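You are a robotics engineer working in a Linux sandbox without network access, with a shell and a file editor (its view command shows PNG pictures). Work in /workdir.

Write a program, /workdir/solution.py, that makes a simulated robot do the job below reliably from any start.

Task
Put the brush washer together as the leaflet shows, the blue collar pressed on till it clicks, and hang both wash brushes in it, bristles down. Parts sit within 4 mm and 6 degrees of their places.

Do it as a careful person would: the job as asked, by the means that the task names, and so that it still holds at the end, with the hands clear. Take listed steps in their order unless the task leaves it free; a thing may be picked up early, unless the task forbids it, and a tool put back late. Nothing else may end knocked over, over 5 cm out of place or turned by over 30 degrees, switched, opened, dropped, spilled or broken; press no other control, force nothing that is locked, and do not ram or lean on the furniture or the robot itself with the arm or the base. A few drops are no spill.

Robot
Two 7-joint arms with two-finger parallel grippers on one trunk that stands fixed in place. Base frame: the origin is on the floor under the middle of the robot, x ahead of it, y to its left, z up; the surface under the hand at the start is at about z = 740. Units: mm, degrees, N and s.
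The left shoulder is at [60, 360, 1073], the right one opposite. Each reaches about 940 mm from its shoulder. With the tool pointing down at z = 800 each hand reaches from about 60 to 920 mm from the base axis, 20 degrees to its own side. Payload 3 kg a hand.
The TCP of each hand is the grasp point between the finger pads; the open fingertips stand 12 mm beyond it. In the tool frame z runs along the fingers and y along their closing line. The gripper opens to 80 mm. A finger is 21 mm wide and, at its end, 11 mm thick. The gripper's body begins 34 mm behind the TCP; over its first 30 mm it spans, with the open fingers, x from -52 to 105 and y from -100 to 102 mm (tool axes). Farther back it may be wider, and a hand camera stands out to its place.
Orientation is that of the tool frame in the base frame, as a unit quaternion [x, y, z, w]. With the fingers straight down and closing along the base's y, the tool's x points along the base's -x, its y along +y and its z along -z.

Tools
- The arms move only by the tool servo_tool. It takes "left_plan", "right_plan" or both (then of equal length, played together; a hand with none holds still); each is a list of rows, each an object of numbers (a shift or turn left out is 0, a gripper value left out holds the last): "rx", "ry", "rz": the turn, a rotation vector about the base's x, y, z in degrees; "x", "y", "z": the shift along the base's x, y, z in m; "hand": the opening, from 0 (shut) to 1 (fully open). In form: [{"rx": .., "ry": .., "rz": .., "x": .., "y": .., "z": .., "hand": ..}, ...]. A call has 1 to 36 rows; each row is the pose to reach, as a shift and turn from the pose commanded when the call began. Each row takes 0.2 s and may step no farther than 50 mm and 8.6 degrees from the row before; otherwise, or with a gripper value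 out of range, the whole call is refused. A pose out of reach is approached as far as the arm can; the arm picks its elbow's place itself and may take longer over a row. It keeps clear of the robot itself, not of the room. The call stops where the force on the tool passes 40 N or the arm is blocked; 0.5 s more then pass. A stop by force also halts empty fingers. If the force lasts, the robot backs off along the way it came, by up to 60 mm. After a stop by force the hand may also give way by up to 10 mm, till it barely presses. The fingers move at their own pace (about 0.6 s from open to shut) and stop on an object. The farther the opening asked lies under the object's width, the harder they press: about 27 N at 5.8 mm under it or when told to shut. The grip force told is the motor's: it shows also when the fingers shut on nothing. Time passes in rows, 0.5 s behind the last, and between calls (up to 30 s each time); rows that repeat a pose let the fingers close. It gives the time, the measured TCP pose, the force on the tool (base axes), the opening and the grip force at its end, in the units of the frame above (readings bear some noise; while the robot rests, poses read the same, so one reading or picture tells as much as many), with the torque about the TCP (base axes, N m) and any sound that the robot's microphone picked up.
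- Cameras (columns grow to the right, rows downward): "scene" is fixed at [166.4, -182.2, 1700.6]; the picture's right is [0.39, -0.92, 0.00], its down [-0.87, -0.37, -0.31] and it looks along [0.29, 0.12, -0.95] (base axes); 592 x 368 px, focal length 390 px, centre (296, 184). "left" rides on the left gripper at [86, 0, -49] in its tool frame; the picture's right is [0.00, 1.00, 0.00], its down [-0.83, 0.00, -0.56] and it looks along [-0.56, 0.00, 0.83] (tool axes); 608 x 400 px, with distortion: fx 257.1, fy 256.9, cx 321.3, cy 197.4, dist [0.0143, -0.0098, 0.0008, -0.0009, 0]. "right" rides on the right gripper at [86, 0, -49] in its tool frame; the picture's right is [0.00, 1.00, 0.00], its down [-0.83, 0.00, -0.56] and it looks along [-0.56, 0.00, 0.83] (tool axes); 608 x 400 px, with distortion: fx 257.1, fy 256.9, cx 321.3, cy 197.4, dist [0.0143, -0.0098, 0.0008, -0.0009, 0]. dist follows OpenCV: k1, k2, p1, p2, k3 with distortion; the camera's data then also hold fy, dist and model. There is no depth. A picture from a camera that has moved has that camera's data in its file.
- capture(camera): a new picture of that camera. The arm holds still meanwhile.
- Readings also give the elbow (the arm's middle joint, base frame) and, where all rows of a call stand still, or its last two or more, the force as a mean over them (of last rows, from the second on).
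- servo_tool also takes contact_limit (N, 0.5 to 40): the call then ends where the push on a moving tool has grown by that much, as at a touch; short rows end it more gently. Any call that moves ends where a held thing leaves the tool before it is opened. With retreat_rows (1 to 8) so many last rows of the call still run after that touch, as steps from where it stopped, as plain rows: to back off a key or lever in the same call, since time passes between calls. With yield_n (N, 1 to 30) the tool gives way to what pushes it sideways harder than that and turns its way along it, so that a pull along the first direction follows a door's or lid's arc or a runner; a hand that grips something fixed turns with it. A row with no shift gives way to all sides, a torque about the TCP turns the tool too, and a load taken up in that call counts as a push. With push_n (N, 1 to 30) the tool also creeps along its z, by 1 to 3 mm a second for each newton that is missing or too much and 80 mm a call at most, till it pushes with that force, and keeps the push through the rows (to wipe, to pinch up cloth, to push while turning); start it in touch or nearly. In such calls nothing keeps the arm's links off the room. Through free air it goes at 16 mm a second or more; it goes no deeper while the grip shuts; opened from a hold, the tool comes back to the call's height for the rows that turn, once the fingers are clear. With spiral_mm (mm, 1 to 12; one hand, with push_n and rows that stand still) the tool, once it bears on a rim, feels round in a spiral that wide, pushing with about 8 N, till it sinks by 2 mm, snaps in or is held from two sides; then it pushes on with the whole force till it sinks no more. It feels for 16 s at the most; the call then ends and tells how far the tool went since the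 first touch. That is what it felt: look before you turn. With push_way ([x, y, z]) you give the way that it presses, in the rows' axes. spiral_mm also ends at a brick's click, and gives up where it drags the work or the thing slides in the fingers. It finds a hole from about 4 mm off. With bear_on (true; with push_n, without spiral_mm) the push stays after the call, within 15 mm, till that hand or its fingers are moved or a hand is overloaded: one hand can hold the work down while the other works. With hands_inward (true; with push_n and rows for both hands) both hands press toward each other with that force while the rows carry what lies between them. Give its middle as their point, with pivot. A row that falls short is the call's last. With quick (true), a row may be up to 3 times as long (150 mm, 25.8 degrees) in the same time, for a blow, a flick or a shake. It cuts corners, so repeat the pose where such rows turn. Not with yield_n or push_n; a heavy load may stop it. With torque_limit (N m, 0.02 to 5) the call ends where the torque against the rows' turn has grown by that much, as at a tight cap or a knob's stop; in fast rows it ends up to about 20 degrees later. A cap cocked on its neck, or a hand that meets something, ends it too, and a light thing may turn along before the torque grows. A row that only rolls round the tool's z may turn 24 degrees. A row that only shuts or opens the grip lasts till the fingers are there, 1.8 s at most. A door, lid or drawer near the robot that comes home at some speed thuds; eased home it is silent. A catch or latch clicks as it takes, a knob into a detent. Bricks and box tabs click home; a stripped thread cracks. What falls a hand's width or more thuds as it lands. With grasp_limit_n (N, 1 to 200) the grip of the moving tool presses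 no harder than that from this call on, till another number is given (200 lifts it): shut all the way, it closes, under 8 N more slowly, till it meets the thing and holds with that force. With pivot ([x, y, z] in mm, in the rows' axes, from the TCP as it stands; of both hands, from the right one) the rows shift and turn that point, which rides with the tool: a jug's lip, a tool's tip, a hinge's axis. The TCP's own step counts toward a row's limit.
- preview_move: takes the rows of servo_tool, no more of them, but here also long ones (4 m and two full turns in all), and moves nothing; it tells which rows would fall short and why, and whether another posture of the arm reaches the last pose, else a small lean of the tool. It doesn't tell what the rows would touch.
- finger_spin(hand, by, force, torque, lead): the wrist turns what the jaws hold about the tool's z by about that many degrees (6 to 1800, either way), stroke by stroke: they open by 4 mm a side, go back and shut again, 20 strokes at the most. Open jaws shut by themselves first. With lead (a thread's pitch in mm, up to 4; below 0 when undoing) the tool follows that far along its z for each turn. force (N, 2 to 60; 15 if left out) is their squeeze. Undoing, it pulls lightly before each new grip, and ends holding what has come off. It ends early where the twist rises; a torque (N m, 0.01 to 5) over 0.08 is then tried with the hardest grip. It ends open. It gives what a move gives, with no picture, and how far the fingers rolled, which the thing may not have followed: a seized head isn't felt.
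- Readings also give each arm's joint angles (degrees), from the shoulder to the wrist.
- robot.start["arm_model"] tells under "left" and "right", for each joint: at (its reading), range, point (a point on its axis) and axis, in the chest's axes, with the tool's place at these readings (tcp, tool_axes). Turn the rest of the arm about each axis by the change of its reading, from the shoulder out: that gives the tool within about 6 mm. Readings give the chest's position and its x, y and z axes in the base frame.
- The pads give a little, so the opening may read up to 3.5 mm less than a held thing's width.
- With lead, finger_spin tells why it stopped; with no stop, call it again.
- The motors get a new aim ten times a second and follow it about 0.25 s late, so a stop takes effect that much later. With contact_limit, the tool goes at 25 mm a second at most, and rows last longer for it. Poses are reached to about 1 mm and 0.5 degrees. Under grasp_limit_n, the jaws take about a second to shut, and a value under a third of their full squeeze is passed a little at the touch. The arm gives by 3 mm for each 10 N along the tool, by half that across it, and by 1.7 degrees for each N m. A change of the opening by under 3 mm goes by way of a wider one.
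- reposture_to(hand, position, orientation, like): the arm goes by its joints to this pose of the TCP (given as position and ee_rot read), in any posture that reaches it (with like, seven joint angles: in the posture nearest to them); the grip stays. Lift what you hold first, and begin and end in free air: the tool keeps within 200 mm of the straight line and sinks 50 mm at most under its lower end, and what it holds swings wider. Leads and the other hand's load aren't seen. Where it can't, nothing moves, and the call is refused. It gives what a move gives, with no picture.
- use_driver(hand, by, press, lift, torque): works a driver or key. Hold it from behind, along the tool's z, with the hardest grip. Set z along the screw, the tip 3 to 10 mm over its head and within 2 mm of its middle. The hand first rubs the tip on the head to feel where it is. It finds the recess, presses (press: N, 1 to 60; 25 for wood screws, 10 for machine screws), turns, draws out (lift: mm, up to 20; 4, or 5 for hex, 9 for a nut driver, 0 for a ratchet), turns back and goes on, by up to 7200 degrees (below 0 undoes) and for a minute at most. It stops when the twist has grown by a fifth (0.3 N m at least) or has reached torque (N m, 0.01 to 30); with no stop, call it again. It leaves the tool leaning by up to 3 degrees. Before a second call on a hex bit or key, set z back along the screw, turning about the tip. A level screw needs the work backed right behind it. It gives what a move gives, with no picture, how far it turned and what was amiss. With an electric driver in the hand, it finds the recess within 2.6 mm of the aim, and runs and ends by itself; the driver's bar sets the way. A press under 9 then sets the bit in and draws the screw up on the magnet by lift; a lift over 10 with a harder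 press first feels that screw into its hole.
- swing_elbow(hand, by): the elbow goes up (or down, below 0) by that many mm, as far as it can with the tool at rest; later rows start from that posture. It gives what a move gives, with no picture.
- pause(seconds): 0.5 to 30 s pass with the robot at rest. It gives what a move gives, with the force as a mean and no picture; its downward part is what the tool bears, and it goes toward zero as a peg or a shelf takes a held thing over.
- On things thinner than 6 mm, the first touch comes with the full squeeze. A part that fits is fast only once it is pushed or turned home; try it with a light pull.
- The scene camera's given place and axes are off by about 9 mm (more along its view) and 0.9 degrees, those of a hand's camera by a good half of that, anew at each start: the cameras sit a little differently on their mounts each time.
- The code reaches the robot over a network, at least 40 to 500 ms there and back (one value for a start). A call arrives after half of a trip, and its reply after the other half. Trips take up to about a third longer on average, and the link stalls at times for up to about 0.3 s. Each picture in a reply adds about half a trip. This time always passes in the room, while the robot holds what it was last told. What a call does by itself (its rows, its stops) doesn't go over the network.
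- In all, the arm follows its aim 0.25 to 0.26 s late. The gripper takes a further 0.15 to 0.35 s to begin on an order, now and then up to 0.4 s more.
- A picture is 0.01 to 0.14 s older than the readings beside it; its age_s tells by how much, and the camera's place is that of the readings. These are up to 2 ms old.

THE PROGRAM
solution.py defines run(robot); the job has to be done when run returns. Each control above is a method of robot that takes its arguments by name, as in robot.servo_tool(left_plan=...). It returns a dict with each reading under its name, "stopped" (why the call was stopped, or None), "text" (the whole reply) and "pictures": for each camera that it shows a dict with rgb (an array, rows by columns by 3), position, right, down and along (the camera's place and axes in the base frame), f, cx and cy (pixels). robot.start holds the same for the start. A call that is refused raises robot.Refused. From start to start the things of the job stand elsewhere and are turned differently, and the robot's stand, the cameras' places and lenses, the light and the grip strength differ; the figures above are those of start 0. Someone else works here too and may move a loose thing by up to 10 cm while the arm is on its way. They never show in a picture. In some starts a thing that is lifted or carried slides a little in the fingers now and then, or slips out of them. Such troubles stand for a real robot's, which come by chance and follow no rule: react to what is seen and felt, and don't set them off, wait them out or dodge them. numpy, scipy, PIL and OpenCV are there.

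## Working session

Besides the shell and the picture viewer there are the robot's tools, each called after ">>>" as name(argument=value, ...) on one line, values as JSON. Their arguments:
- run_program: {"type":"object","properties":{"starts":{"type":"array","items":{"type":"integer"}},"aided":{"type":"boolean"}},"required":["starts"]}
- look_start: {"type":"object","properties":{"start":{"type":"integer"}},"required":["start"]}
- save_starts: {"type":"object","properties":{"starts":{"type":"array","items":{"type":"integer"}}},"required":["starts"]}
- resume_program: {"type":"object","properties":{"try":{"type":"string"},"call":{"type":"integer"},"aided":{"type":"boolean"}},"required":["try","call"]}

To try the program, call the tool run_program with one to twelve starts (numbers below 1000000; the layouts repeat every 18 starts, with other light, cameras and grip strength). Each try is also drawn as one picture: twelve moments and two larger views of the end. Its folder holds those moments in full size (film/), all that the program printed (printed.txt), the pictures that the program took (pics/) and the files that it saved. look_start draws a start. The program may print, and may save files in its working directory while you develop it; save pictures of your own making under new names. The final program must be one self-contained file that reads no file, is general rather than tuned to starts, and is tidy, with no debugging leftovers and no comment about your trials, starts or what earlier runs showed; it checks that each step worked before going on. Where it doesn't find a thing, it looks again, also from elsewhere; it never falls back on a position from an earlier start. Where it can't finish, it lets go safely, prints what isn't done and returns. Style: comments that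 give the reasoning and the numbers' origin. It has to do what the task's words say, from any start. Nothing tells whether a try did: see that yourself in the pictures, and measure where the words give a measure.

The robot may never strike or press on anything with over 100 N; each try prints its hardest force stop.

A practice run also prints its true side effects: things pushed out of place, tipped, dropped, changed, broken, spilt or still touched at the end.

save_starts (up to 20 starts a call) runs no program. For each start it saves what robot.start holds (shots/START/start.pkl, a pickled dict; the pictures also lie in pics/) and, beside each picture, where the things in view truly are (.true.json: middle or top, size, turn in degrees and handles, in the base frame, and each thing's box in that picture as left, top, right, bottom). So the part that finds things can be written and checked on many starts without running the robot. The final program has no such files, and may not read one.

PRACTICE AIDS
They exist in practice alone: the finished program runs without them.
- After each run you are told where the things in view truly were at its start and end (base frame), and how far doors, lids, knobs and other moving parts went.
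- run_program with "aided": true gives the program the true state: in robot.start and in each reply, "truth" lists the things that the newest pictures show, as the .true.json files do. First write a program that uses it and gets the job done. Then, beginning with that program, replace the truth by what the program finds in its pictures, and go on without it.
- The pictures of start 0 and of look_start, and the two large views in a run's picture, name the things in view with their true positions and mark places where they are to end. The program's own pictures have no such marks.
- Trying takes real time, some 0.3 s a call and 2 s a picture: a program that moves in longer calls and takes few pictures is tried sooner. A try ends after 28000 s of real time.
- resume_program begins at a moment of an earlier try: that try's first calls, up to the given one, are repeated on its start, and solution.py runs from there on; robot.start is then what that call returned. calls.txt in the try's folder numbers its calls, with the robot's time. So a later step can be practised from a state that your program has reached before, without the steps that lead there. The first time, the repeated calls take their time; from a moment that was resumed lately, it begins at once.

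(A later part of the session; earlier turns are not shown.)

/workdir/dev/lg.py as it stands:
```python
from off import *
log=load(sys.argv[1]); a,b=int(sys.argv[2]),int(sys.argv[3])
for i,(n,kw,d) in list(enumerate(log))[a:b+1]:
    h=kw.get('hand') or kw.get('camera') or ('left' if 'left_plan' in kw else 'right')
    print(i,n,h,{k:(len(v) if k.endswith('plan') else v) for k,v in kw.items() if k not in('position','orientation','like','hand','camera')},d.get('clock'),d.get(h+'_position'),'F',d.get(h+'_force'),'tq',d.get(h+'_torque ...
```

```bash
cd /workdir; sed -n 1,260p src/h_job.py
```

```text
# ------------------------------------------------- keeping track of the things

class Eyes:
    """Finds the things with the hand cameras and keeps their poses up to date."""

    def __init__(self, robot):
        self.room = Room()
        self.things, self.doubted = self.room.things, self.room.doubted
        self.arms = left, right = Arm(robot, 'left', self.room), Arm(robot, 'right', self.room)
        left.other, right.other = right, left
        self.surveyed = False
        self.fitted = []        # the parts that are in their places

    def unfit(self, name):
        """Notes that a part may have left its place, and with it what it bears."""
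        self.doubted.add(name)
        self.fitted.remove(name)
        for borne in [part for part in self.fitted if BEARER[part] == name]:
            self.unfit(borne)

    def others(self, name):
        return [thing for thing in self.things.values() if thing.name != name]

    def gaze(self, arm, target, toward, dip, distance):
        """A picture of a point from about this side, or from as near to that as the arm can get."""
        options = list(itertools.product((0, 20, -20, 45, -45, 80, -80), (0, 12, -12), (0, 50, 110)))
        goals = [viewpoint(target, toward + a, dip + b, distance + c) for a, b, c in options]
        costs = [abs(a) / 15 + abs(b) / 10 + c / 60 for a, b, c in options]
        if apart(arm.other.T, goals[0])[0] < 420:
            arm.other.park()
        arm.go(goals, costs, margin=30, opening=80)
        return arm.look()

    def look_round(self, spot, sides):
        """Pictures of a spot from several sides, each a bearing, a dip and a distance, by an empty hand."""
        arm = min((arm for arm in self.arms if not arm.load), key=lambda arm: -arm.side * spot[1])
        views = []
        for side in sides:
            try:
                views.append(self.gaze(arm, spot, *side))
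            except NoWay:
                continue
        return views

    def survey(self):
        """Finds board, leaflet and pot, calibrates both hand cameras on them, and then finds the parts."""
        self.things.clear()
        views, level = [], TABLE + BOARD_THICK
        for x, out, z in ((430, 200, 1080), (380, 260, 1120), (520, 170, 1130)):
            for arm in sorted(self.arms, key=lambda arm: arm.side * arm.T[1, 3]):
                arm.go([shift(x, 30 + arm.side * out, z) @ DOWN], opening=80)
                views.append(arm.look())

            def best(name, area, floor):        # uncalibrated cameras disagree, so each view is searched alone
                return max((find(name, [view], [], area, [floor], count=2) for view in views), key=lambda r: r[1])

            board, board_score = best('board', ((330, -280), (820, 320)), level)
            if board_score > 0.5:
                middle = board.middle[:2]
                leaflet, leaflet_score = best('leaflet', (middle + (160, -220), middle + (340, 220)), TABLE)
                pot, pot_score = best('pot', (middle - (200, 280), middle + (200, 280)), level)
                if min(leaflet_score, pot_score) > 0.45:
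                    break
        else:
            raise Setback('the board, the leaflet or the pot is not to be seen')
        pot, board = (lying(thing.name, shift(0, 0, level - thing.T[2, 3]) @ thing.T) for thing in (pot, board))
        self.things.update(pot=pot, board=board, leaflet=leaflet)
        # A mount's error shows only as the hand turns, so the pot is viewed from well apart and at several slants.
        close, above = [], []
        for arm in self.arms:
            for toward, dip in ((-80, 35), (0, 40), (70, 65)):
                close.append(self.gaze(arm, pot.middle, arm.side * toward, dip, 230))
            above.append(self.gaze(arm, apply(board.T, (10, 170 * arm.side, 0)), 0, 80, 340))
        views = close + views[-2:] + above
        score = calibrate(pot, board, views)
        print('calibrated %.2f' % score, [offset(np.eye(4), a.mount.T) for a in self.arms], pot.T[:3, 3], board.T[:3, 3]) # DEV
        if score < 0.45:
            raise Setback('the pictures of the pot disagree')
        board.T = shift(0, 0, pot.T[2, 3] - board.T[2, 3]) @ board.T        # its rounded rim makes it seem lower
        self.things['leaflet'] = lying('leaflet', leaflet.T)
        refine(self.things['leaflet'], views, [pot], (8, 6, 4, 3, 2, 1.5))
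        bench = board.middle[:2] - (230, 480), board.middle[:2] + (300, 480)
        for name in ('collar', 'hanger', 'yellow', 'green', 'sieve', 'post'):      # the plain ones last, by elimination
            if not self.spot(name, views, bench):
                self.doubted.add(name)
        self.surveyed = True

    def spot(self, name, views, area):
        """Seeks a loose part in the pictures, and notes it if it is there."""
        level = self.things['board'].T[2, 3]
        floors = [level, level - BOARD_THICK] + [level + 8] * (name in ('post', 'yellow', 'green'))     # on its rests
        thing, score = find(name, views, self.others(name), area, floors)
        print('   spot', name, '%.2f' % score, thing and (thing.middle, thing.T[:3, 2])) # DEV
        if score > 0.5:
            self.things[name] = thing
        return score > 0.5

    def move_washer(self, T):
        """Gives the pot this pose, and takes what is in it along."""
        step, self.things['pot'].T = T @ inv(self.things['pot'].T), T
        for name in self.fitted:
            self.things[name].T = step @ self.things[name].T

    def see_washer(self, views, slack=3):
        """Fits the pot anew, and tells how well it is borne out."""
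        tried = []
        for reaches in ((2, 1.5, 1.5), (6, 4, 3, 2, 1.5)):      # the wide search may also lead a good pose astray
            pot = self.standing_pot(slack)
            fit([pot], views, self.room.parts(), reaches, cameras=0)
            tried.append((support(pot, views, self.room.parts()), pot.T))
        score, T = max(tried, key=lambda row: row[0])
        if score > 0.4 or slack > 3:
            self.move_washer(T)
        return score

    def standing_pot(self, slack):
        """The pot to be fitted: it may slide and turn on the board, but neither rise nor tip."""
        return Thing('pot', self.things['pot'].T, (slack, slack, 0.01, 0.001, 0.001, slack))

    def spot_washer(self, views, area):
        """Seeks the pot, with what is in it, in the pictures."""
        before = self.things['pot'].T
        loose = [thing for thing in self.others('pot') if thing.name not in self.fitted]
        found = []
        for T in [before] + Chart('pot', views, loose, area).scan('pot', LIES['pot'][0], [before[2, 3]], 8):
            self.move_washer(T)
            self.see_washer(views, 10)
            found.append((self.see_washer(views), self.things['pot'].T))
        score, T = max(found, key=lambda row: row[0])
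        print('   spot washer %.2f' % score, T[:3, 3]) # DEV
        self.move_washer(T if score > 0.5 else before)
        return score > 0.5

    def view_washer(self):
        """Pictures of the washer from above and from sides where the post stands clear, with the pot fitted to them."""
        pot = self.things['pot'].T
        sides = sorted(bearing(pot[:3, :3] @ heading(off)) for off in (60, -60, 120, -120))
        sides = [(toward, 32, 280) for toward in sides if abs(toward) < 115] + [(0, 60, 280)]
        views = self.look_round(apply(pot, (0, 0, 90)), sides)
        if not views or self.see_washer(views) < 0.4:
            self.doubted.add('pot')
            raise Setback('the pot is not where it was')
        return views

    def spot_on_washer(self, name, views):
        """Seeks a part in its place or caught above it, upright or askew, and notes it if it is there."""
        home, depth = seat(name, self.things, self.things[name].T), HANDLING[name].depth
        mouth = shift(home[:3, 3] + depth * Z)
        tips = [np.eye(4)] + [turn(heading(way), tip) for tip in (7, 16) for way in range(0, 360, 60)]
        trials = [mouth @ tip @ inv(mouth) @ shift(0, 0, up) @ home for tip in tips for up in np.arange(0, depth + 6, 8)]
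        part = Thing(name, home, (8, 8, depth, 15, 15, 15))
        score = polish(part, views, self.room.parts(), trials, 0.6)
        print('   on washer', name, '%.2f' % score, offset(home, part.T)) # DEV
        if score > 0.45:
            self.things[name] = part
        return score > 0.45

    def seek(self, name):
        """Looks for a thing that is not where it was thought to be: round there first, then all over the bench."""
        board, last = self.things['board'].T, self.things.get(name)
        if last and name != 'pot':
            if norm((last.middle - self.things['pot'].middle)[:2]) < 90 and BEARER[name] in ('pot', *self.fitted):
                self.things[name] = Thing(name, seat(name, self.things, last.T))
                views = self.view_washer()
                if self.in_place(name, views) or self.spot_on_washer(name, views):
                    self.doubted.discard(name)
                    return
            del self.things[name]
        spots = [np.r_[last.middle[:2], TABLE + 20]] if last else []
        spots += [apply(board, (x, y, 0)) for x, y in ((0, 0), (-60, 230), (-60, -230), (150, 230), (150, -230))]
        for spot in spots:
            views = self.look_round(spot, ((-50, 55, 330), (50, 55, 330), (0, 80, 330)))
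            area = spot[:2] - 260, spot[:2] + 260
            if views and (self.spot_washer(views, area) if name == 'pot' else self.spot(name, views, area)):
                self.doubted.discard(name)
                return
        raise Setback(f'the {name} is not to be found')

    def still_there(self, thing, view):
        """Fits a part in a new close view, and tells whether it lies where it did."""
        before = thing.T
        thing.expect((2, 2, 0.7, 1.5, 1.5, 2), shift(thing.middle))
        fit([thing], [view], self.others(thing.name), cameras=0)
        score = support(thing, [view], self.others(thing.name))     # seen end on, paint looks pale, so only edges count
        moved = np.linalg.norm(apply(thing.T, SKIN[thing.name]) - apply(before, SKIN[thing.name]), axis=1).max()
        print('   there', thing.name, '%.2f moved %.1f' % (score, moved), offset(before, thing.T)) # DEV
        return score > 0.4 and moved < 5

    def see_held(self, arm):
        """Measures, with both cameras, how the part lies in the fingers and where its place is."""
        name, views = arm.load, [arm.look(), arm.other.look()]
        # The pads fix a part sideways; between them it may slide and swivel.
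        part = self.things[name] = Thing(name, arm.T @ arm.hold, (4, 0.7, 4, 1.5, 8, 1.5), arm.T)
        everything = self.room.parts()
        slides = [(0, 0, 0, 0, swivel, 0) for swivel in (6, 13, 21, 30)]
        slides += [(x, 0, z, 0, 0, 0) for far in (5, 10, 16) for x, z in ((far, 0), (0, far), (far, far), (far, -far))]
        score = polish(part, views, everything, jostled(part, arm.T, slides), 0.6)
        pot_score = self.see_washer(views)
        if pot_score < 0.4:
            self.doubted.add('pot')
            raise Setback('the pot is not where it was')
        if score < 0.4:
            raise Setback(f'the {name} is not to be made out in the fingers')
        pot, bearer = self.standing_pot(3), Thing(BEARER[name], self.things[BEARER[name]].T, PLAY)
        fit([part, pot] + [bearer] * (bearer.name != 'pot'), views, everything, (3, 2, 1.5, 1.5))
        self.move_washer(pot.T)
        if bearer.name != 'pot':
            if support(bearer, views, everything) < 0.35:
                self.unfit(bearer.name)
                raise Setback(f'the {bearer.name} is not in its place')
            self.things[bearer.name] = bearer
        print('   held', name, 'score %.2f pot %.2f' % (score, pot_score), 'slid', offset(arm.T, part.T @ inv(arm.hold)), 'off', offset(seat(name, self.things, part.T), part.T), np.array([support(t, [v], everything) for t in (part, bearer) for v in views])) # DEV
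        arm.hold = inv(arm.T) @ part.T

    def seated(self, name):
        """Whether a part, as last seen, sits in its place. The task allows 4 mm and 6 degrees."""
        T = inv(self.things['pot'].T) @ self.things[name].T
        print('   seated', name, apply(T, MIDDLE[name]) - MIDDLE[name] - PLACE[name], 'tilt %.1f' % angle(T[:3, 2], Z)) # DEV
        return (norm(apply(T, MIDDLE[name]) - MIDDLE[name] - PLACE[name]) < 3.8 and angle(T[:3, 2], Z) < 5.5
                and (name != 'collar' or self.room.latched))

    def in_place(self, name, views):
        """Whether the pictures show a part in its place. Its joint leaves it little play, save upward."""
        start = seat(name, self.things, self.things[name].T)
        side, tip = {'sieve': (1.5, 1), 'post': (0.2, 0.4)}.get(name, (0.5, 1.2))
        part = Thing(name, start, (side, side, 2, tip, tip, tip), start @ shift(0, 0, HANDLING[name].depth))
        score = refine(part, views, self.room.parts(), (4, 3, 2, 1.5, 1.5))
        print('   in place', name, '%.2f' % score) # DEV
        if score > 0.42:
            self.things[name] = part
        return score > 0.42 and self.seated(name)


# -------------------------------------------------------------------- the job

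class Job(Eyes):
    TRIES = 8       # setbacks on one step before it is given up

    def __init__(self, robot):
        super().__init__(robot)
        self.failed_grips = []
        self.setbacks = Counter()
        self.checked = False

    # -- picking

    def pick(self, name):
        """Takes a part so that it can go into the washer. If it lies too awkwardly, it is first laid down elsewhere."""
        for detours in range(3):
            thing, (depth, _, fall) = self.things[name], HANDLING[name]
            plan = plan_pick(self.room, self.arms, thing, seats(name, self.things), depth, fall, self.failed_grips)
            if plan is None or (plan[0] > 11 and not detours):      # the usual plans cost 2 to 8
                detour = plan_pick(self.room, self.arms, thing, free_spots(self.room, thing), 10, 6, self.failed_grips)
                if detour:
                    self.lay_down(self.take(thing, *detour[1:]))
                    self.seek(name)
                    continue
            if plan is None:
```

```bash
cd /workdir; sed -n 260,530p src/h_job.py; cat dev/logwrap.py dev/st.py dev/brief.sh
```

```text
            if plan is None:
                break
            return self.take(thing, *plan[1:])
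        self.doubted.add(name)
        raise Setback(f'no grip on the {name} leads to its place')

    def take(self, thing, arm, lie, grip):
        name, thing.T = thing.name, lie
        tool = lie @ grip.tool
        # Till the part is in the hand, any setback means that it is sought anew and this grip is thought less of.
        self.doubted.add(name)
        self.failed_grips.append(tool)
        arm.other.park()
        far = np.array(stand_offs(self.room, name, tool, grip.width))
        arm.go([[withdrawn(tool, d), tool, shift(0, 0, 60) @ tool] for d in far], far / 25, 10, opening_for(grip.width))
        # It is looked at from close by, and again between the fingers, as someone may have moved it meanwhile.
        for _ in range(2):
            if not self.still_there(thing, arm.look()):
                raise Setback(f'the {name} is not where it was')
            tool = thing.T @ grip.tool
            if max(apart(arm.T, tool)) > 1.5 and arm.line(tool, contact_limit=6):
                raise Setback(f'the hand touched something on its way to the {name}')
        arm.grip(0)
        print('   gap', arm.gap, 'miss', offset(tool, arm.T), arm.force) # DEV
        if not -4.5 < arm.gap - grip.width < 3:     # the pads give by up to 3.5 mm
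            raise Setback(f'the fingers did not close on the {name} as they should')
        self.doubted.discard(name)
        self.failed_grips.pop()
        hold = inv(arm.T) @ thing.T
        # Closing centres the part between the pads.
        arm.load, arm.hold, arm.width = name, shift(0, -apply(hold, (0, 0, grip.tool[2, 3]))[1], 0) @ hold, grip.width
        gripped, tools = arm.T, [shift(0, 0, up) @ arm.T for up in range(60, 200, 20)]
        free = self.room.clearance(carried(part_balls(name, arm.hold), tools), skip=[name]) > 12
        if arm.line(tools[free.argmax()], contact_limit=10):
            arm.line(gripped, contact_limit=5)
            self.failed_grips.append(tool)
            self.let_go(arm)
            raise Setback(f'the {name} is caught on something')
        return arm

    def let_go(self, arm):
        """Opens the fingers a little and draws them back. Where the part then lies remains to be seen."""
        self.doubted.add(arm.load)
        self.things[arm.load].T, arm.load = arm.T @ arm.hold, None
        arm.grip(min(80, arm.width + 12))
        arm.line(withdrawn(arm.T, 50), contact_limit=10)

    def lay_down(self, arm):
        """Puts the held part on a free spot of the board."""
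        thing = self.things[arm.load]
        thing.T = arm.T @ arm.hold
        ways, tight = landings(self.room, arm.load, arm.hold, arm.width, free_spots(self.room, thing, arm.T), 10, 6)
        arm.other.park()
        lowest = ways[arm.go(ways, tight, margin=8), 1]
        arm.line(shift(0, 0, -1) @ lowest, contact_limit=4)
        self.let_go(arm)

    # -- placing

    def post_watcher(self, arm, place):
        """Sends the other hand to look from the side at where the part goes in."""
        name = arm.load
        mouth = place[:3, 3] + HANDLING[name].depth * Z
        points = mouth + np.array([(0, 0, 0), (0, 0, 10), (0, 0, -15), (0, 0, 25), (0, 0, 50)])
        links = arm.chain.balls(arm.q)[0]
        blockers = np.vstack([carried(hand_balls(arm.gap), [arm.T, shift(0, 0, -30) @ arm.T]).reshape(-1, 4), links])
        if name == 'post':      # the pot may stand in front of its socket
            blockers = np.vstack([blockers, [(*apply(self.things['pot'].T, (0, 0, z)), 46) for z in (30, 50)]])
        own_sight = unit((mouth - (arm.T @ MOUNT)[:3, 3]) * (1, 1, 0))
        poses, costs = watch_poses(mouth, points, blockers, own_sight)
        # The working hand will go lower yet, and then back; the watcher must stay clear of all that.
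        seated = place @ inv(arm.hold)
        swept = carried(hand_balls(80), [arm.T, between(arm.T, seated, 0.5), seated, withdrawn(seated, 55)]).reshape(-1, 4)
        swept = np.vstack([swept[::2], links])
        order = np.argsort(costs)
        poses, costs = np.array(poses)[order], costs[order]
        costs[spacing(carried(hand_balls(80)[::2], poses), swept) < APART + 10 * min(self.setbacks[name], 4)] = np.inf
        try:
            i = arm.other.go(poses, costs, opening=80)
            print('   watcher cost %.1f' % costs[i], (poses[i] @ MOUNT)[:3, 3] - mouth, 'own', own_sight, arm.other.q) # DEV
            return True # DEV
        except NoWay:       # the working hand's own camera has to do
            arm.other.park()

    def aim(self, arm, height):
        """The tool's pose for the part to be so high over its place."""
        return shift(0, 0, height) @ seat(arm.load, self.things, arm.T @ arm.hold) @ inv(arm.hold)

    def height(self, arm):
        return apply(arm.T @ arm.hold, (0, 0, 0))[2] - seat(arm.load, self.things, arm.T @ arm.hold)[2, 3]

    def tell(self, arm, what): # DEV
        print('  ', what, 'h %.1f' % self.height(arm), 'off', offset(self.aim(arm, self.height(arm)) @ arm.hold, arm.T @ arm.hold), 'F', arm.force, 'tq', arm.torque, 'gap', arm.gap, _extra(arm)) # DEV

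    def bring(self, arm):
        """Carries the part over its place and measures it there. Tells how far short of its place the hand must stop."""
        name, (depth, _, fall) = arm.load, HANDLING[arm.load]
        for _ in range(3):
            places, planned = seats(name, self.things), arm.hold
            ways, tight = landings(self.room, name, arm.hold, arm.width, places, depth, fall)
            arm.other.park()
            i = arm.go(ways, tight, margin=8)
            self.post_watcher(arm, places[i])
            self.see_held(arm)
            # If it has slid in the fingers, the hand may no longer fit where it was planned to go.
            way, tight = landings(self.room, name, arm.hold, arm.width,
                                  np.array([seat(name, self.things, arm.T @ arm.hold)]), depth, fall)
            if np.isfinite(tight[0]) and apart(planned, arm.hold)[1] < 10:
                return way[0, 1, 2, 3] - self.aim(arm, 0)[2, 3]
        raise NoWay(f'the {name} does not keep its place in the fingers')

    def align(self, arm):
        """Brings the part to just above where it goes in, correcting by sight."""
        depth = HANDLING[arm.load].depth
        arm.line(self.aim(arm, depth + 7), contact_limit=6)
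        for _ in range(3):
            self.see_held(arm)
            goal = self.aim(arm, depth + 3)
            far = norm((goal @ arm.hold - arm.T @ arm.hold)[:2, 3])
            arm.line(goal, contact_limit=6)
            if far < 0.8:       # the arm does not land more exactly than that
                break
        self.tell(arm, 'hover') # DEV

    def insert(self, arm, short):
        """Lowers the part into its place and presses it home, till the cameras show it there."""
        name, (depth, press, _) = arm.load, HANDLING[arm.load]
        for attempt in range(3):
            self.align(arm)
            arm.line(self.aim(arm, short or -3), contact_limit=5)
            self.tell(arm, 'lowered') # DEV
            if self.height(arm) > depth - 3:        # it stands on the rim of its hole
                if not attempt:
                    continue
                arm.play([arm.T] * 3, push_n=10, push_way=[0, 0, -1], spiral_mm=3)
                self.tell(arm, 'spiral') # DEV
                arm.play([shift(0, 0, up) @ arm.T for up in (3, 5, 5)])     # takes back the push
                arm.play(paced([arm.T, shift(0, 0, short - 3 - self.height(arm)) @ arm.T], 10), contact_limit=5)
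                self.tell(arm, 'after spiral') # DEV
            unlatched = name == 'collar' and not self.room.latched
            if press and self.height(arm) < depth - 3 and (self.height(arm) > 1 or unlatched):
                arm.press(press, max(0, self.height(arm)))
                self.tell(arm, 'pressed') # DEV
            self.see_held(arm)
            if name == 'collar':        # pressed right down it has latched, even if the click was missed
                self.room.latched |= self.height(arm) < 1
                if self.room.latched:
                    return
            elif self.height(arm) < short + 3.5:
                return
            arm.line(shift(0, 0, depth + 5 - self.height(arm)) @ arm.T, contact_limit=10)
        raise Setback(f'the {name} does not go in')

    def install(self, name):
        """Fits one part, from wherever it is."""
        if name in self.doubted:
            self.seek(name)
            if self.seated(name):       # it was there already, or has fallen into its place
                self.fitted.append(name)
                return
        for arm in self.arms:
            if arm.load not in (None, name):
                self.lay_down(arm)
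        arm = next((arm for arm in self.arms if arm.load), None) or self.pick(name)
        try:
            short = self.bring(arm)
        except NoWay:       # not with this grip
            self.lay_down(arm)
            raise
        _checkpoint(self) # DEV
        self.insert(arm, short if short > 1 else 0)
        self.let_go(arm)
        views = [arm.look(), arm.other.look()]
        self.see_washer(views)
        if not self.in_place(name, views):
            raise Setback(f'the {name} is not seen in its place')
        self.doubted.discard(name)
        self.fitted.append(name)

    def last_look(self):
        """Checks the whole washer once more."""
        for arm in self.arms:
            arm.park()
        views = self.view_washer()
        amiss = [name for name in ORDER[1:] if not self.in_place(name, views)]      # the collar shuts the sieve in
        for name in amiss[::-1]:
            self.unfit(name)
        if amiss:
            raise Setback(f'not seen in place: {", ".join(amiss)}')
        self.checked = True

    # -- going on after a setback

    def back_off(self):
        """Takes the hands out from among the things, the way they came in."""
        for arm in self.arms:
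            if arm.load:
                near = norm((self.aim(arm, 0) - arm.T)[:2, 3]) < 30
                rise = HANDLING[arm.load].depth + 35 - self.height(arm) if near else 25 - arm.clearance(arm.q)[0]
                if rise > 5:
                    arm.line(shift(0, 0, rise) @ arm.T, contact_limit=15)
                continue
            if THINNEST < arm.gap < 70 and arm.squeeze > 5:
                arm.grip(min(80, arm.gap + 14))
            if self.room.clearance(carried(arm.tool_balls(), [arm.T]))[0] < 25:
                arm.line(withdrawn(arm.T, 55), contact_limit=15)

    def undone(self):
        """The steps that are left, in their order."""
        if 'collar' in self.fitted and not self.room.latched:
            self.unfit('collar')
        return (['survey'] * (not self.surveyed) + [name for name in ORDER if name not in self.fitted]
                + ['last look'] * (not self.checked))

    def do(self):
        """Takes the next step till none is left, or till one has failed too often."""
        stumbled = False
        while (steps := self.undone()) and self.setbacks[steps[0]] < self.TRIES:
            step = steps[0]
            try:
                if stumbled:
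                    self.back_off()
                _checkpoint(self) # DEV
                if step == 'survey':
                    self.survey()
                    continue
                if 'pot' in self.doubted:
                    self.seek('pot')
                self.install(step) if step in ORDER else self.last_look()
                stumbled = False
            except Setback as setback:
                print(f'{step}: {setback}')
                _setback(self) # DEV
                self.setbacks[step] += 1
                stumbled = True

    def leave(self):
        """Puts down what is still held and takes both hands clear, as far as that can be done."""
        for action in (self.back_off, *(functools.partial(self.clear_hand, arm) for arm in 2 * self.arms)):
            try:
                action()
            except Setback as setback:
                print(setback)

    def clear_hand(self, arm):
        if arm.load:
            try:
                self.lay_down(arm)
            except NoWay:       # then it goes straight down, till it rests on whatever is there
                arm.line(shift(0, 0, TABLE - part_balls(arm.load, arm.T @ arm.hold)[:, 2].min()) @ arm.T, contact_limit=4)
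                self.let_go(arm)
        arm.park()


def run(robot):
    job = Job(robot)
    _restore(job) # DEV
    try:
        job.do()
    finally:
        job.leave()
    undone = job.undone()
    print(f'Not done: {", ".join(undone)}.' if undone else 'The brush washer is put together, with both brushes in it.')


# ---- development only: record all calls for replay
import pickle as _pk, time as _tm, traceback as _tb
np.set_printoptions(suppress=True, linewidth=170, precision=2)
_run = run
class _Rec:
    def __init__(s, r):
        s._r = r; s.start = dict(_STATE['start'], **r.start) if _STATE else r.start; s.Refused = r.Refused; s.log = [('start', {}, s._slim(s.start))]
    def _slim(s, d):
        d = dict(d)
        if d.get('pictures'):
            d['pictures'] = {k: dict(p, rgb=cv2.imencode('.png', np.asarray(p['rgb'], np.uint8))[1]) for k, p in d['pictures'].items()}
        return d
    def __getattr__(s, n):
        def f(**kw):
            try: d = getattr(s._r, n)(**kw)
            except s.Refused as e:
                s.log.append((n, kw, {'refused': str(e)})); print('   [refused]', n, str(e)[:200]); raise
            s.log.append((n, kw, s._slim(d))); return d
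        return f
def run(robot):
    r = _Rec(robot); globals()['_R'] = r; t = _tm.time()
    try: _run(r)
    finally:
        _pk.dump(r.log, open('calls.pkl', 'wb')); print('calls', len(r.log), 'pictures', sum(l[0] == 'capture' for l in r.log), 'real %.0f cpu %.0f' % (_tm.time() - t, _tm.process_time()))
_STATE = None
def _checkpoint(job):
    n = len(_R.log) - 1 + (_STATE or {}).get('n', 0)
    print('-- call', n, 'clock', job.arms[0].reply.get('clock'), 'cpu %.0f' % _tm.process_time(), job.fitted)
    _pk.dump(dict(n=n, things={k: t.T for k, t in job.things.items()}, mounts=[a.mount.T for a in job.arms], fitted=list(job.fitted), doubted=set(job.doubted), loads=[(a.load, a.hold, a.width) for a in job.arms],
                  start={k: v for k, v in _R.start.items() if k != 'pictures'}), open('state_%d.pkl' % n, 'wb'))
def _setback(job):
    print('!! setback at call', len(_R.log) - 1, [(a.hand, a.load, a.gap, a.T[:3, 3]) for a in job.arms], job.doubted)
    globals()['_N'] = globals().get('_N', 0) + 1
    if _N > _MAXN: job.TRIES = 0
_MAXN = 10
def _restore(job):
    if _STATE:
        job.things.update({k: lying(k, T) for k, T in _STATE['things'].items()}); job.fitted += _STATE['fitted']; job.surveyed = True; job.room.latched = 'collar' in job.fitted; job.doubted.update(_STATE.get('doubted', ()))
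        for a, T, l in zip(job.arms, _STATE['mounts'], _STATE['loads']): a.mount.T = T; a.load, a.hold, a.width = l
def _extra(arm):
    return {k: (v[:150] if isinstance(v, str) else v) for k, v in arm.reply.items() if k not in ('text', 'pictures', 'clock', 'truth', 'stopped', 'stops so far') and not k.startswith(('left_', 'right_', 'chest')) and 'allow' not in k}
from off import *
from fake import Fake
def job_of(f,start):
    S=pickle.load(open(f,'rb')); job=Job(Fake(start))
    job.things.update({k: lying(k, T) for k, T in S['things'].items()}); job.fitted+=S['fitted']
    for a, T, l in zip(job.arms, S['mounts'], S['loads']): a.mount.T = T; a.load, a.hold, a.width = l
    return job
def view_at(log,job,i):
    st=next(log[k][2] for k in range(i,-1,-1) if 'left_position' in log[k][2]); h=log[i][1]['camera']
    for a in job.arms: a.read(st)
    return View(log[i][2]['pictures'][h],h,job.arms[h=='right'].mount,{a.hand:a.T for a in job.arms},{a.hand:a.gap for a in job.arms})
#!/bin/bash
# setbacks and oddities of runs
for r in "$@"; do echo "== $r"; grep -E "^(survey|sieve|collar|post|hanger|yellow|green|last look):|lost:|short|leant|refused|spiral h|Not done|put together|Error|^calls|on washer|heard (pop|thud|crack)" $r/printed.txt | cut -c1-170; 
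awk '/^   held/{s=$0; sub(/.*slid \[/,"",s); sub(/\].*/,"",s); split(s,a," "); if (a[1]^2+a[3]^2>9 || a[5]^2>9) print "   SLID",$2,$4,s}' $r/printed.txt; done
```

```bash
cd /workdir; grep -n -E "held post|hover|lowered|spiral|pressed|post:|-- call|watcher|plan post" runs/017_start35/printed.txt | sed -n 14,70p | cut -c1-230; cd dev; OMP_NUM_THREADS=1 python hv.py 017_start35 17 82 84 85 017_start19 1 87 92 93
```

```text
47:   watcher cost 1.3 [  71.99 -268.68  112.38] own [ 0.97  0.24 -0.  ] [  23.4   13.5  -10.6  126.7   47.9   52.8 -126.3]
48:   held post score 0.78 pot 0.69 slid [ 3.61  0.04  0.45  0.12 -0.44  0.17] off [-0.07  0.09 76.8  -0.25 -0.28  0.09] [0.2  0.8  0.45 0.71]
49:-- call 82 clock 224.4 cpu 91 ['sieve', 'collar']
50:   held post score 0.69 pot 0.71 slid [-2.24  0.05  0.65 -0.22  0.37 -0.38] off [-0.75  0.65 38.61  0.49  0.48  0.05] [0.08 0.71 0.66 0.69]
51:   held post score 0.69 pot 0.72 slid [ 0.08 -0.    0.45  0.14 -0.59  0.23] off [ 1.32 -0.42 36.74 -0.26 -0.73  0.11] [0.01 0.71 0.64 0.71]
52:   held post score 0.67 pot 0.72 slid [-0.11 -0.08 -0.26  0.17  0.61  0.35] off [-0.8  -0.19 36.9  -0.17  0.5   0.02] [0.14 0.69 0.67 0.7 ]
53:   hover h 37.0 off [-0.41 -0.58 -0.   -0.47  0.12  0.03] F [-0.1  -0.14 -0.53] tq [-0.02 -0.02  0.01] gap 9.6 {}
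54:   lowered h 33.5 off [-0.88 -0.42 -0.   -0.4   0.17  0.14] F [ 0.6 -0.8  0.4] tq [ 0.01 -0.05  0.04] gap 9.6 {'stopped in row 2 (left hand)': "the force on the tool changed by as much as was asked; the commanded pose now lies 
55:   held post score 0.62 pot 0.71 slid [-0.27 -0.08 -0.41  0.24 -0.84  0.41] off [ 1.65 -1.11 40.72 -0.5  -1.02  0.08] [0.08 0.7  0.68 0.66]
56:   held post score 0.73 pot 0.72 slid [ 0.37 -0.17  0.8   0.46  0.27  0.86] off [-0.5  -1.33 37.39 -0.76  0.43 -0.15] [0.   0.75 0.57 0.7 ]
57:   held post score 0.63 pot 0.72 slid [-0.04 -0.1  -0.07  0.3  -0.56  0.49] off [ 1.1  -1.58 36.56 -0.46 -0.63 -0.15] [0.03 0.75 0.68 0.72]
58:   hover h 37.5 off [-0.5  -0.18 -0.   -0.04 -0.   -0.22] F [ 0.14  0.13 -0.39] tq [-0.01  0.04  0.05] gap 9.6 {}
59:   lowered h 33.1 off [-0.48 -0.08 -0.   -0.04 -0.   -0.22] F [-1.2 -1.1  0.6] tq [ 0.02  0.01 -0.02] gap 9.6 {'stopped in row 2 (left hand)': "the force on the tool changed by as much as was asked; the commanded pose now lies 
60:   spiral h 31.3 off [-3.12  0.09 -0.   -0.42 -0.   -1.07] F [-0.48  0.51  7.52] tq [0.18 0.16 0.03] gap 9.3 {'the left tool went since the first touch': [2.7, 0.1, -1.6]}
61:   after spiral h 31.5 off [-3.52 -0.23 -0.   -0.33  0.02 -0.04] F [ 1.1  0.2 -0.9] tq [-0.04  0.03 -0.03] gap 9.0 {'stopped in row 2 (left hand)': "the force on the tool changed by as much as was asked; the commanded pose now 
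62:   held post score 0.71 pot 0.71 slid [ 1.6  -0.16 -1.49  0.68 -1.11  1.16] off [-1.03 -2.59 33.57 -1.68 -1.09  0.06] [0.53 0.74 0.49 0.73]
63:   held post score 0.68 pot 0.71 slid [-0.26 -0.2   0.19  0.53 -0.42  0.98] off [-0.24 -1.16 40.67 -0.96 -0.28 -0.07] [0.41 0.74 0.51 0.72]
64:   held post score 0.68 pot 0.70 slid [ 0.17  0.23 -0.13  0.79 -0.1   1.56] off [ 0.8  -2.23 37.23 -1.51 -0.24 -0.08] [0.34 0.79 0.53 0.68]
65:   held post score 0.73 pot 0.70 slid [-0.31 -0.15  0.33 -0.07  0.04 -0.19] off [-0.63  0.21 36.79  0.12  0.15  0.47] [0.34 0.86 0.63 0.68]
66:   hover h 36.8 off [-0.58  0.34 -0.    0.16  0.12 -0.11] F [-0.09  0.19 -0.34] tq [-0.01  0.01  0.03] gap 9.0 {}
67:   lowered h 33.1 off [-0.16  0.29  0.    0.13  0.11  0.04] F [0.7 0.  0.1] tq [-0.02  0.    0.  ] gap 9.0 {'stopped in row 2 (left hand)': "the force on the tool changed by as much as was asked; the commanded pose now lies on 
68:   spiral h -7.7 off [-1.12  9.5   0.    3.3   0.64  0.08] F [-0.37 -0.33  4.22] tq [-0.02 -0.03  0.  ] gap 9.0 {'the left tool went since the first touch': [1.2, -4.2, -40.5], 'stopped in row 3 (left hand)': 'it sank and bears
69:   after spiral h -3.2 off [-1.25  9.53  0.    3.24  0.74 -0.02] F [0.2 0.4 0.4] tq [0.   0.02 0.  ] gap 9.0 {}
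70:   held post score 0.62 pot 0.67 slid [ 1.58 -0.28 -1.55 -0.08 -1.18 -0.52] off [ 0.82  9.77 -1.23  3.74 -0.45 -0.05] [0.28 0.71 0.48 0.68]
73:post: the post is not seen in its place
75:-- call 130 clock 306.8 cpu 98 ['sieve', 'collar']
80:   plan post right cost 5.5 grip at [  5.  -0. 120.] along [-0.84  0.   -0.54] x [ 0.54 -0.   -0.84]
85:post: the post has slipped out of the fingers
87:-- call 154 clock 375.3 cpu 128 ['sieve', 'collar']
90:   plan post right cost 5.4 grip at [  5.  -0. 120.] along [-0.84  0.   -0.54] x [ 0.54 -0.   -0.84]
93:post: the hand touched something on its way to the post
95:-- call 167 clock 375.3 cpu 138 ['sieve', 'collar']
98:   plan post right cost 6.4 grip at [  7.  -0. 120.] along [-0.91  0.   -0.41] x [ 0.41 -0.   -0.91]
102:   watcher cost 3.5 [ 59.99 223.9   93.65] own [-0.2   0.98 -0.  ] [ 13.3  30.7  -1.  104.7  37.6  76.5 -85.5]
103:   held post score 0.85 pot 0.59 slid [-0.39 -0.65  0.2   0.11 -0.12 -0.43] off [ 0.46  0.94 74.51  0.44  0.16 -0.4 ] [0.87 0.88 0.   0.56]
104:-- call 184 clock 487.6 cpu 152 ['sieve', 'collar']
105:   held post score 0.81 pot 0.58 slid [ 2.06 -0.25 -0.51 -0.09 -0.67  0.03] off [-1.54 -0.61 39.9  -0.04  0.69  0.19] [0.85 0.79 0.   0.55]
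106:   held post score 0.64 pot 0.60 slid [ 0.03 -0.   -0.24 -0.05 -0.02 -0.06] off [-0.27  0.57 36.7   0.14 -0.03  0.92] [0.88 0.76 0.   0.57]
107:   hover h 37.6 off [-0.52 -0.61  0.   -0.34  0.27 -0.01] F [-0.08 -0.05 -0.08] tq [-0.01 -0.03 -0.03] gap 9.4 {}
108:   lowered h -1.1 off [-0.17  0.77 -0.    0.03 -0.17  0.02] F [-1.5   1.12  4.14] tq [0.04 0.04 0.  ] gap 9.4 {'stopped in row 6 (right hand)': "the force on the tool changed by as much as was asked; the commanded pose now lie
109:   held post score 0.80 pot 0.59 slid [ 1.2  -0.03 -0.44 -0.08 -0.5   0.07] off [-0.19 -0.22 -1.97 -0.06  0.33 -0.57] [0.8  0.7  0.54 0.57]
112:-- call 198 clock 487.6 cpu 154 ['sieve', 'collar', 'post']
120:-- call 207 clock 515.7 cpu 160 ['sieve', 'collar', 'post']
128:   watcher cost 3.0 [139.08 240.89 112.38] own [-0.19  0.98 -0.  ] [  22.5   15.3  -13.2  108.2   36.3   73.8 -126.4]
130:-- call 225 clock 582.5 cpu 169 ['sieve', 'collar', 'post']
132:   hover h 24.7 off [-0.2  -0.75 -0.   -0.29  0.    0.21] F [ 0.03 -0.2  -0.32] tq [-0.02 -0.02  0.02] gap 18.5 {}
133:   lowered h 1.6 off [ 0.54  0.77  0.    0.05  0.13 -0.04] F [-1.1  0.3  0.3] tq [-0.01 -0.01 -0.01] gap 18.5 {'stopped in row 5 (right hand)': "the force on the tool changed by as much as was asked; the commanded pose now lie
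134:   pressed h 1.6 off [ 0.03  0.77  0.    0.05  0.13 -0.04] F [0.4 0.3 0.5] tq [0.02 0.01 0.  ] gap 18.5 {'stopped in row 8 (right hand)': "the force on the tool changed by as much as was asked; the commanded pose now lies on t
138:-- call 237 clock 582.5 cpu 171 ['sieve', 'collar', 'post', 'hanger']
144:-- call 243 clock 628.1 cpu 179 ['sieve', 'collar', 'post', 'hanger']
153:   watcher cost 1.6 [-278.16    0.    112.38] own [-0.31 -0.95 -0.  ] [ 33.5  -9.7  20.3 145.1 -48.1  32.1  93.2]
155:-- call 266 clock 694.2 cpu 196 ['sieve', 'collar', 'post', 'hanger']
157:   hover h 103.0 off [-0.85 -0.21  0.    0.06  0.07 -0.  ] F [-0.18 -0.22  0.05] tq [-0.03 -0.04  0.  ] gap 6.5 {}
158:   lowered h 0.2 off [-0.92  0.06  0.    0.1   0.04 -0.  ] F [0.5 0.  0.9] tq [ 0.03 -0.02 -0.03] gap 6.5 {'stopped in row 8 (left hand)': "the force on the tool changed by as much as was asked; the commanded pose now lies on 
162:-- call 277 clock 722.2 cpu 198 ['sieve', 'collar', 'post', 'hanger', 'yellow']
169:   watcher cost 1.7 [ 139.08 -240.89  112.38] own [-0.62 -0.79 -0.  ] [  12.3   30.1   -0.5   87.5   32.8   76.8 -120.1]
171:-- call 290 clock 764.1 cpu 212 ['sieve', 'collar', 'post', 'hanger', 'yellow']
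   held post score 0.69 pot 0.71 slid [-2.24  0.05  0.65 -0.22  0.37 -0.38] off [-0.75  0.65 38.61  0.49  0.48  0.05] [0.08 0.71 0.66 0.69]
   held post score 0.72 pot 0.66 slid [ 2.97  0.06 -1.62 -0.29  0.24 -0.5 ] off [ 0.67 -0.9  37.64 -0.01  0.11  0.04] [0.47 0.8  0.65 0.6 ]
```

View /workdir/dev/v.png

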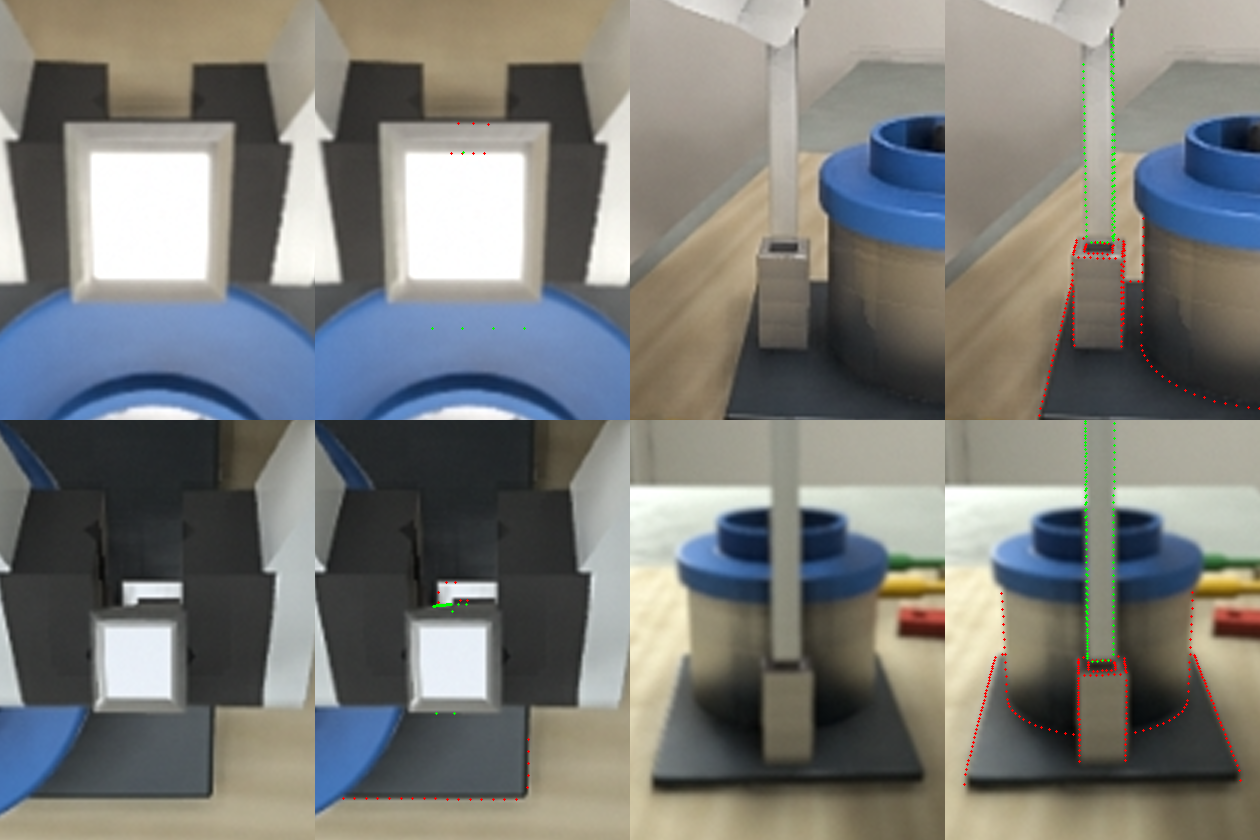

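```bash
cd /workdir; for r in runs/014_start8 runs/015_* runs/016_* runs/017_*; do echo "== $r"; awk '/plan post/{p=1} /plan hanger/{p=0} p&&/plan post|hover|lowered|spiral|pressed|watcher/{print}' $r/printed.txt | sed -e 's/ F \[.*//' | cut -c1-130; done
```

```text
== runs/014_start8
   plan post right cost 5.2 grip at [ -5.   0. 120.] along [ 0.84  0.   -0.54] x [-0.54  0.   -0.84]
   watcher cost 2.1 [196.69 196.69 112.38] own [-0.25  0.97 -0.  ] [  22.    33.7   -9.3   93.7   34.5   75.5 -136.7]
   hover h 36.8 off [ 0.92 -1.2   0.   -0.42 -0.35 -0.15]
   lowered h 33.1 off [ 0.93 -0.86  0.   -0.34 -0.29 -0.11]
   hover h 36.7 off [ 0.16  1.2  -0.    0.48 -0.08 -0.02]
   lowered h -0.4 off [-0.11  0.43 -0.    0.34 -0.07 -0.1 ]
== runs/015_start0
   plan post left cost 5.3 grip at [  5.  -0. 120.] along [-0.84  0.   -0.54] x [ 0.54 -0.   -0.84]
   watcher cost 2.5 [  59.99 -223.9    93.65] own [-0.37 -0.93 -0.  ] [  23.8    2.8  -10.3  144.9   50.8   46.1 -132. ]
   hover h 37.9 off [-0.14 -0.65 -0.   -0.14  0.03 -0.25]
   lowered h 32.7 off [-0.05 -0.58 -0.   -0.18  0.05 -0.12]
   hover h 37.3 off [ 0.13 -0.47 -0.   -0.07  0.07 -0.1 ]
   lowered h 32.4 off [-0.63 -0.49 -0.   -0.02  0.15 -0.13]
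   spiral h -2.1 off [ 0.1   1.32  0.   -0.45  0.39  0.54]
   after spiral h -2.1 off [-0.01  1.06  0.   -0.45  0.39  0.54]
== runs/015_start3
   plan post left cost 5.3 grip at [  5.  -0. 120.] along [-0.84  0.   -0.54] x [ 0.54 -0.   -0.84]
   watcher cost 1.3 [-268.68  -71.99  112.38] own [ 0.14 -0.99 -0.  ] [ 40.4  19.4   6.6 122.8 -68.2  20.1  92.8]
   hover h 36.7 off [-1.13  0.22  0.   -0.11  0.22  0.32]
   lowered h 0.1 off [-0.3  -0.2   0.    0.03  0.21 -0.12]
== runs/016_start20
   plan post right cost 4.8 grip at [-5.  0. 86.] along [ 0.84  0.   -0.54] x [-0.54  0.   -0.84]
   watcher cost 1.5 [ 71.99 268.68 112.38] own [-0.87  0.5  -0.  ] [  13.4    9.7    4.5  132.6   47.8   47.2 -123.3]
   hover h 37.5 off [ 0.31 -0.72  0.    0.27 -0.01  0.33]
   lowered h 32.2 off [-0.12 -0.16  0.    0.27 -0.01  0.33]
   hover h 36.6 off [-0.2   0.58 -0.    0.09  0.4  -0.1 ]
   lowered h 2.4 off [-0.13 -0.16  0.    0.24  0.02 -0.21]
   pressed h 2.4 off [ 0.02 -0.17  0.    0.45 -0.19 -0.  ]
== runs/016_start22
   plan post left cost 5.0 grip at [ 5. -0. 86.] along [-0.84  0.   -0.54] x [ 0.54 -0.   -0.84]
   watcher cost 2.0 [ 115.9  -200.74   93.65] own [-0.29 -0.96 -0.  ] [  19.3   27.4    4.4  108.8   39.2   55.3 -122.7]
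   hover h 37.7 off [-0.24 -0.6   0.   -0.05  0.02 -0.08]
   lowered h 1.2 off [-0.11 -0.35  0.   -0.05  0.02 -0.08]
   pressed h 1.1 off [-0.02 -0.32  0.   -0.05  0.02 -0.08]
== runs/016_start25
   plan post left cost 5.0 grip at [ 5.  0. 86.] along [-0.87  0.   -0.48] x [-0.48  0.    0.87]
   watcher cost 2.8 [-331.37  -88.79  138.6 ] own [-0.37  0.93 -0.  ] [ 50.8   1.8  45.8 141.4 -46.2  67.2  85.3]
   hover h 37.8 off [ 0.49 -0.05  0.   -0.08 -0.15  0.27]
   lowered h -1.5 off [ 0.26 -0.09  0.    0.27 -0.3  -0.22]
== runs/017_start19
   plan post right cost 7.6 grip at [ -7.   0. 120.] along [ 0.87 -0.   -0.48] x [ 0.48 -0.    0.87]
   watcher cost 1.3 [  0.   278.16 112.38] own [ 1.    0.08 -0.  ] [  -5.2   22.8   -2.3  112.3   41.8   57.6 -124.4]
   hover h 36.8 off [ 0.58  0.56  0.    0.13 -0.18  0.07]
   lowered h 33.9 off [ 0.64 -0.55  0.    0.13 -0.18  0.07]
   hover h 36.9 off [0.35 0.55 0.   0.17 0.02 0.07]
   lowered h 32.4 off [ 0.23 -0.25  0.    0.17  0.02  0.07]
   spiral h 32.0 off [ 2.24  1.27  0.    0.71  0.03 -1.08]
   after spiral h 32.0 off [ 2.23 -1.72  0.    0.19  0.28 -0.19]
   hover h 37.3 off [-0.55  0.11 -0.    0.29 -0.06  0.02]
   lowered h 34.7 off [-0.32  0.9   0.    0.25 -0.06 -0.14]
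   spiral h 0.4 off [ 1.12 -2.5   0.   -0.34 -0.98 -0.08]
   after spiral h 0.4 off [ 1.03 -2.1   0.   -0.4  -0.98  0.02]
== runs/017_start23
   plan post right cost 5.0 grip at [-5.  0. 86.] along [ 0.84  0.   -0.54] x [-0.54  0.   -0.84]
   watcher cost 1.6 [196.69 196.69 112.38] own [-0.42  0.91 -0.  ] [  20.4   37.7  -14.3   87.6   35.6   81.1 -141.2]
   hover h 36.8 off [ 0.7   0.91 -0.    0.09  0.03  0.1 ]
   lowered h 1.5 off [-0.16  0.3  -0.    0.17  0.09  0.15]
   pressed h 1.5 off [-0.16  0.3  -0.    0.17  0.09  0.15]
== runs/017_start31
== runs/017_start32
   plan post right cost 5.2 grip at [-5.  0. 86.] along [ 0.84  0.   -0.54] x [-0.54  0.   -0.84]
   watcher cost 1.7 [139.08 240.89 112.38] own [-0.63  0.78 -0.  ] [   8.1   26.6    2.9  105.7   33.9   64.3 -128.7]
   hover h 37.7 off [-0.74 -0.18 -0.    0.07  0.19 -0.12]
   lowered h 2.8 off [ 0.06 -0.2  -0.    0.2   0.15 -0.05]
   pressed h 2.7 off [-0.2  -0.51 -0.    0.2   0.15 -0.05]
== runs/017_start34
   plan post right cost 6.0 grip at [ -5.   0. 120.] along [ 0.84  0.   -0.54] x [-0.54  0.   -0.84]
   watcher cost 1.6 [139.08 240.89 112.38] own [-0.65  0.76 -0.  ] [   9.9   44.4   -6.1   76.1   35.3   78.4 -128.1]
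   hover h 36.8 off [-0.87 -0.41 -0.   -0.17  0.16  0.01]
   lowered h 0.6 off [ 0.1  -0.55 -0.    0.22  0.18  0.03]
== runs/017_start35
   plan post left cost 5.2 grip at [ 5.  0. 86.] along [-0.87  0.   -0.48] x [-0.48  0.    0.87]
   watcher cost 1.3 [  71.99 -268.68  112.38] own [ 0.97  0.24 -0.  ] [  23.4   13.5  -10.6  126.7   47.9   52.8 -126.3]
   hover h 37.0 off [-0.41 -0.58 -0.   -0.47  0.12  0.03]
   lowered h 33.5 off [-0.88 -0.42 -0.   -0.4   0.17  0.14]
   hover h 37.5 off [-0.5  -0.18 -0.   -0.04 -0.   -0.22]
   lowered h 33.1 off [-0.48 -0.08 -0.   -0.04 -0.   -0.22]
   spiral h 31.3 off [-3.12  0.09 -0.   -0.42 -0.   -1.07]
   after spiral h 31.5 off [-3.52 -0.23 -0.   -0.33  0.02 -0.04]
   hover h 36.8 off [-0.58  0.34 -0.    0.16  0.12 -0.11]
   lowered h 33.1 off [-0.16  0.29  0.    0.13  0.11  0.04]
   spiral h -7.7 off [-1.12  9.5   0.    3.3   0.64  0.08]
   after spiral h -3.2 off [-1.25  9.53  0.    3.24  0.74 -0.02]
   plan post right cost 5.5 grip at [  5.  -0. 120.] along [-0.84  0.   -0.54] x [ 0.54 -0.   -0.84]
   plan post right cost 5.4 grip at [  5.  -0. 120.] along [-0.84  0.   -0.54] x [ 0.54 -0.   -0.84]
   plan post right cost 6.4 grip at [  7.  -0. 120.] along [-0.91  0.   -0.41] x [ 0.41 -0.   -0.91]
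   watcher cost 3.5 [ 59.99 223.9   93.65] own [-0.2   0.98 -0.  ] [ 13.3  30.7  -1.  104.7  37.6  76.5 -85.5]
   hover h 37.6 off [-0.52 -0.61  0.   -0.34  0.27 -0.01]
   lowered h -1.1 off [-0.17  0.77 -0.    0.03 -0.17  0.02]
```

```bash
cd /workdir/dev; cat pic.py | head -20; python lg.py 017_start35 182 198 | cut -c1-150
```

```text
# pic.py run scale cols call[:x,y,w,h] ...  -> dev/v.png
from off import *
log=load(sys.argv[1]); s=float(sys.argv[2]); cols=int(sys.argv[3]); ims=[]
for a in sys.argv[4:]:
    i,*c=a.split(':'); d=log[int(i)][2]; im=list(d['pictures'].values())[0]['rgb'][::-1,::-1,::-1]
    if c: x,y,w,h=map(int,c[0].split(',')); im=im[y:y+h,x:x+w]
    im=cv2.resize(im,None,fx=s,fy=s,interpolation=cv2.INTER_CUBIC if s>1 else cv2.INTER_AREA); cv2.putText(im,i,(4,16),0,0.55,(0,0,255),2); ims.append(im)
H=max(i.shape[0] for i in ims); W=max(i.shape[1] for i in ims)
ims=[cv2.copyMakeBorder(i,0,H-i.shape[0],0,W-i.shape[1],0) for i in ims]
while len(ims)%cols: ims.append(np.zeros_like(ims[0]))
cv2.imwrite('/workdir/dev/v.png',np.vstack([np.hstack(ims[i:i+cols]) for i in range(0,len(ims),cols)]))Traceback (most recent call last):
  File "/workdir/dev/lg.py", line 2, in <module>
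    log=load(sys.argv[1]); a,b=int(sys.argv[2]),int(sys.argv[3])
  File "/workdir/dev/off.py", line 23, in load
    log=pickle.load(open(folder+'/calls.pkl','rb'))
                    ~~~~^^^^^^^^^^^^^^^^^^^^^^^^^^
FileNotFoundError: [Errno 2] No such file or directory: '017_start35/calls.pkl'
```

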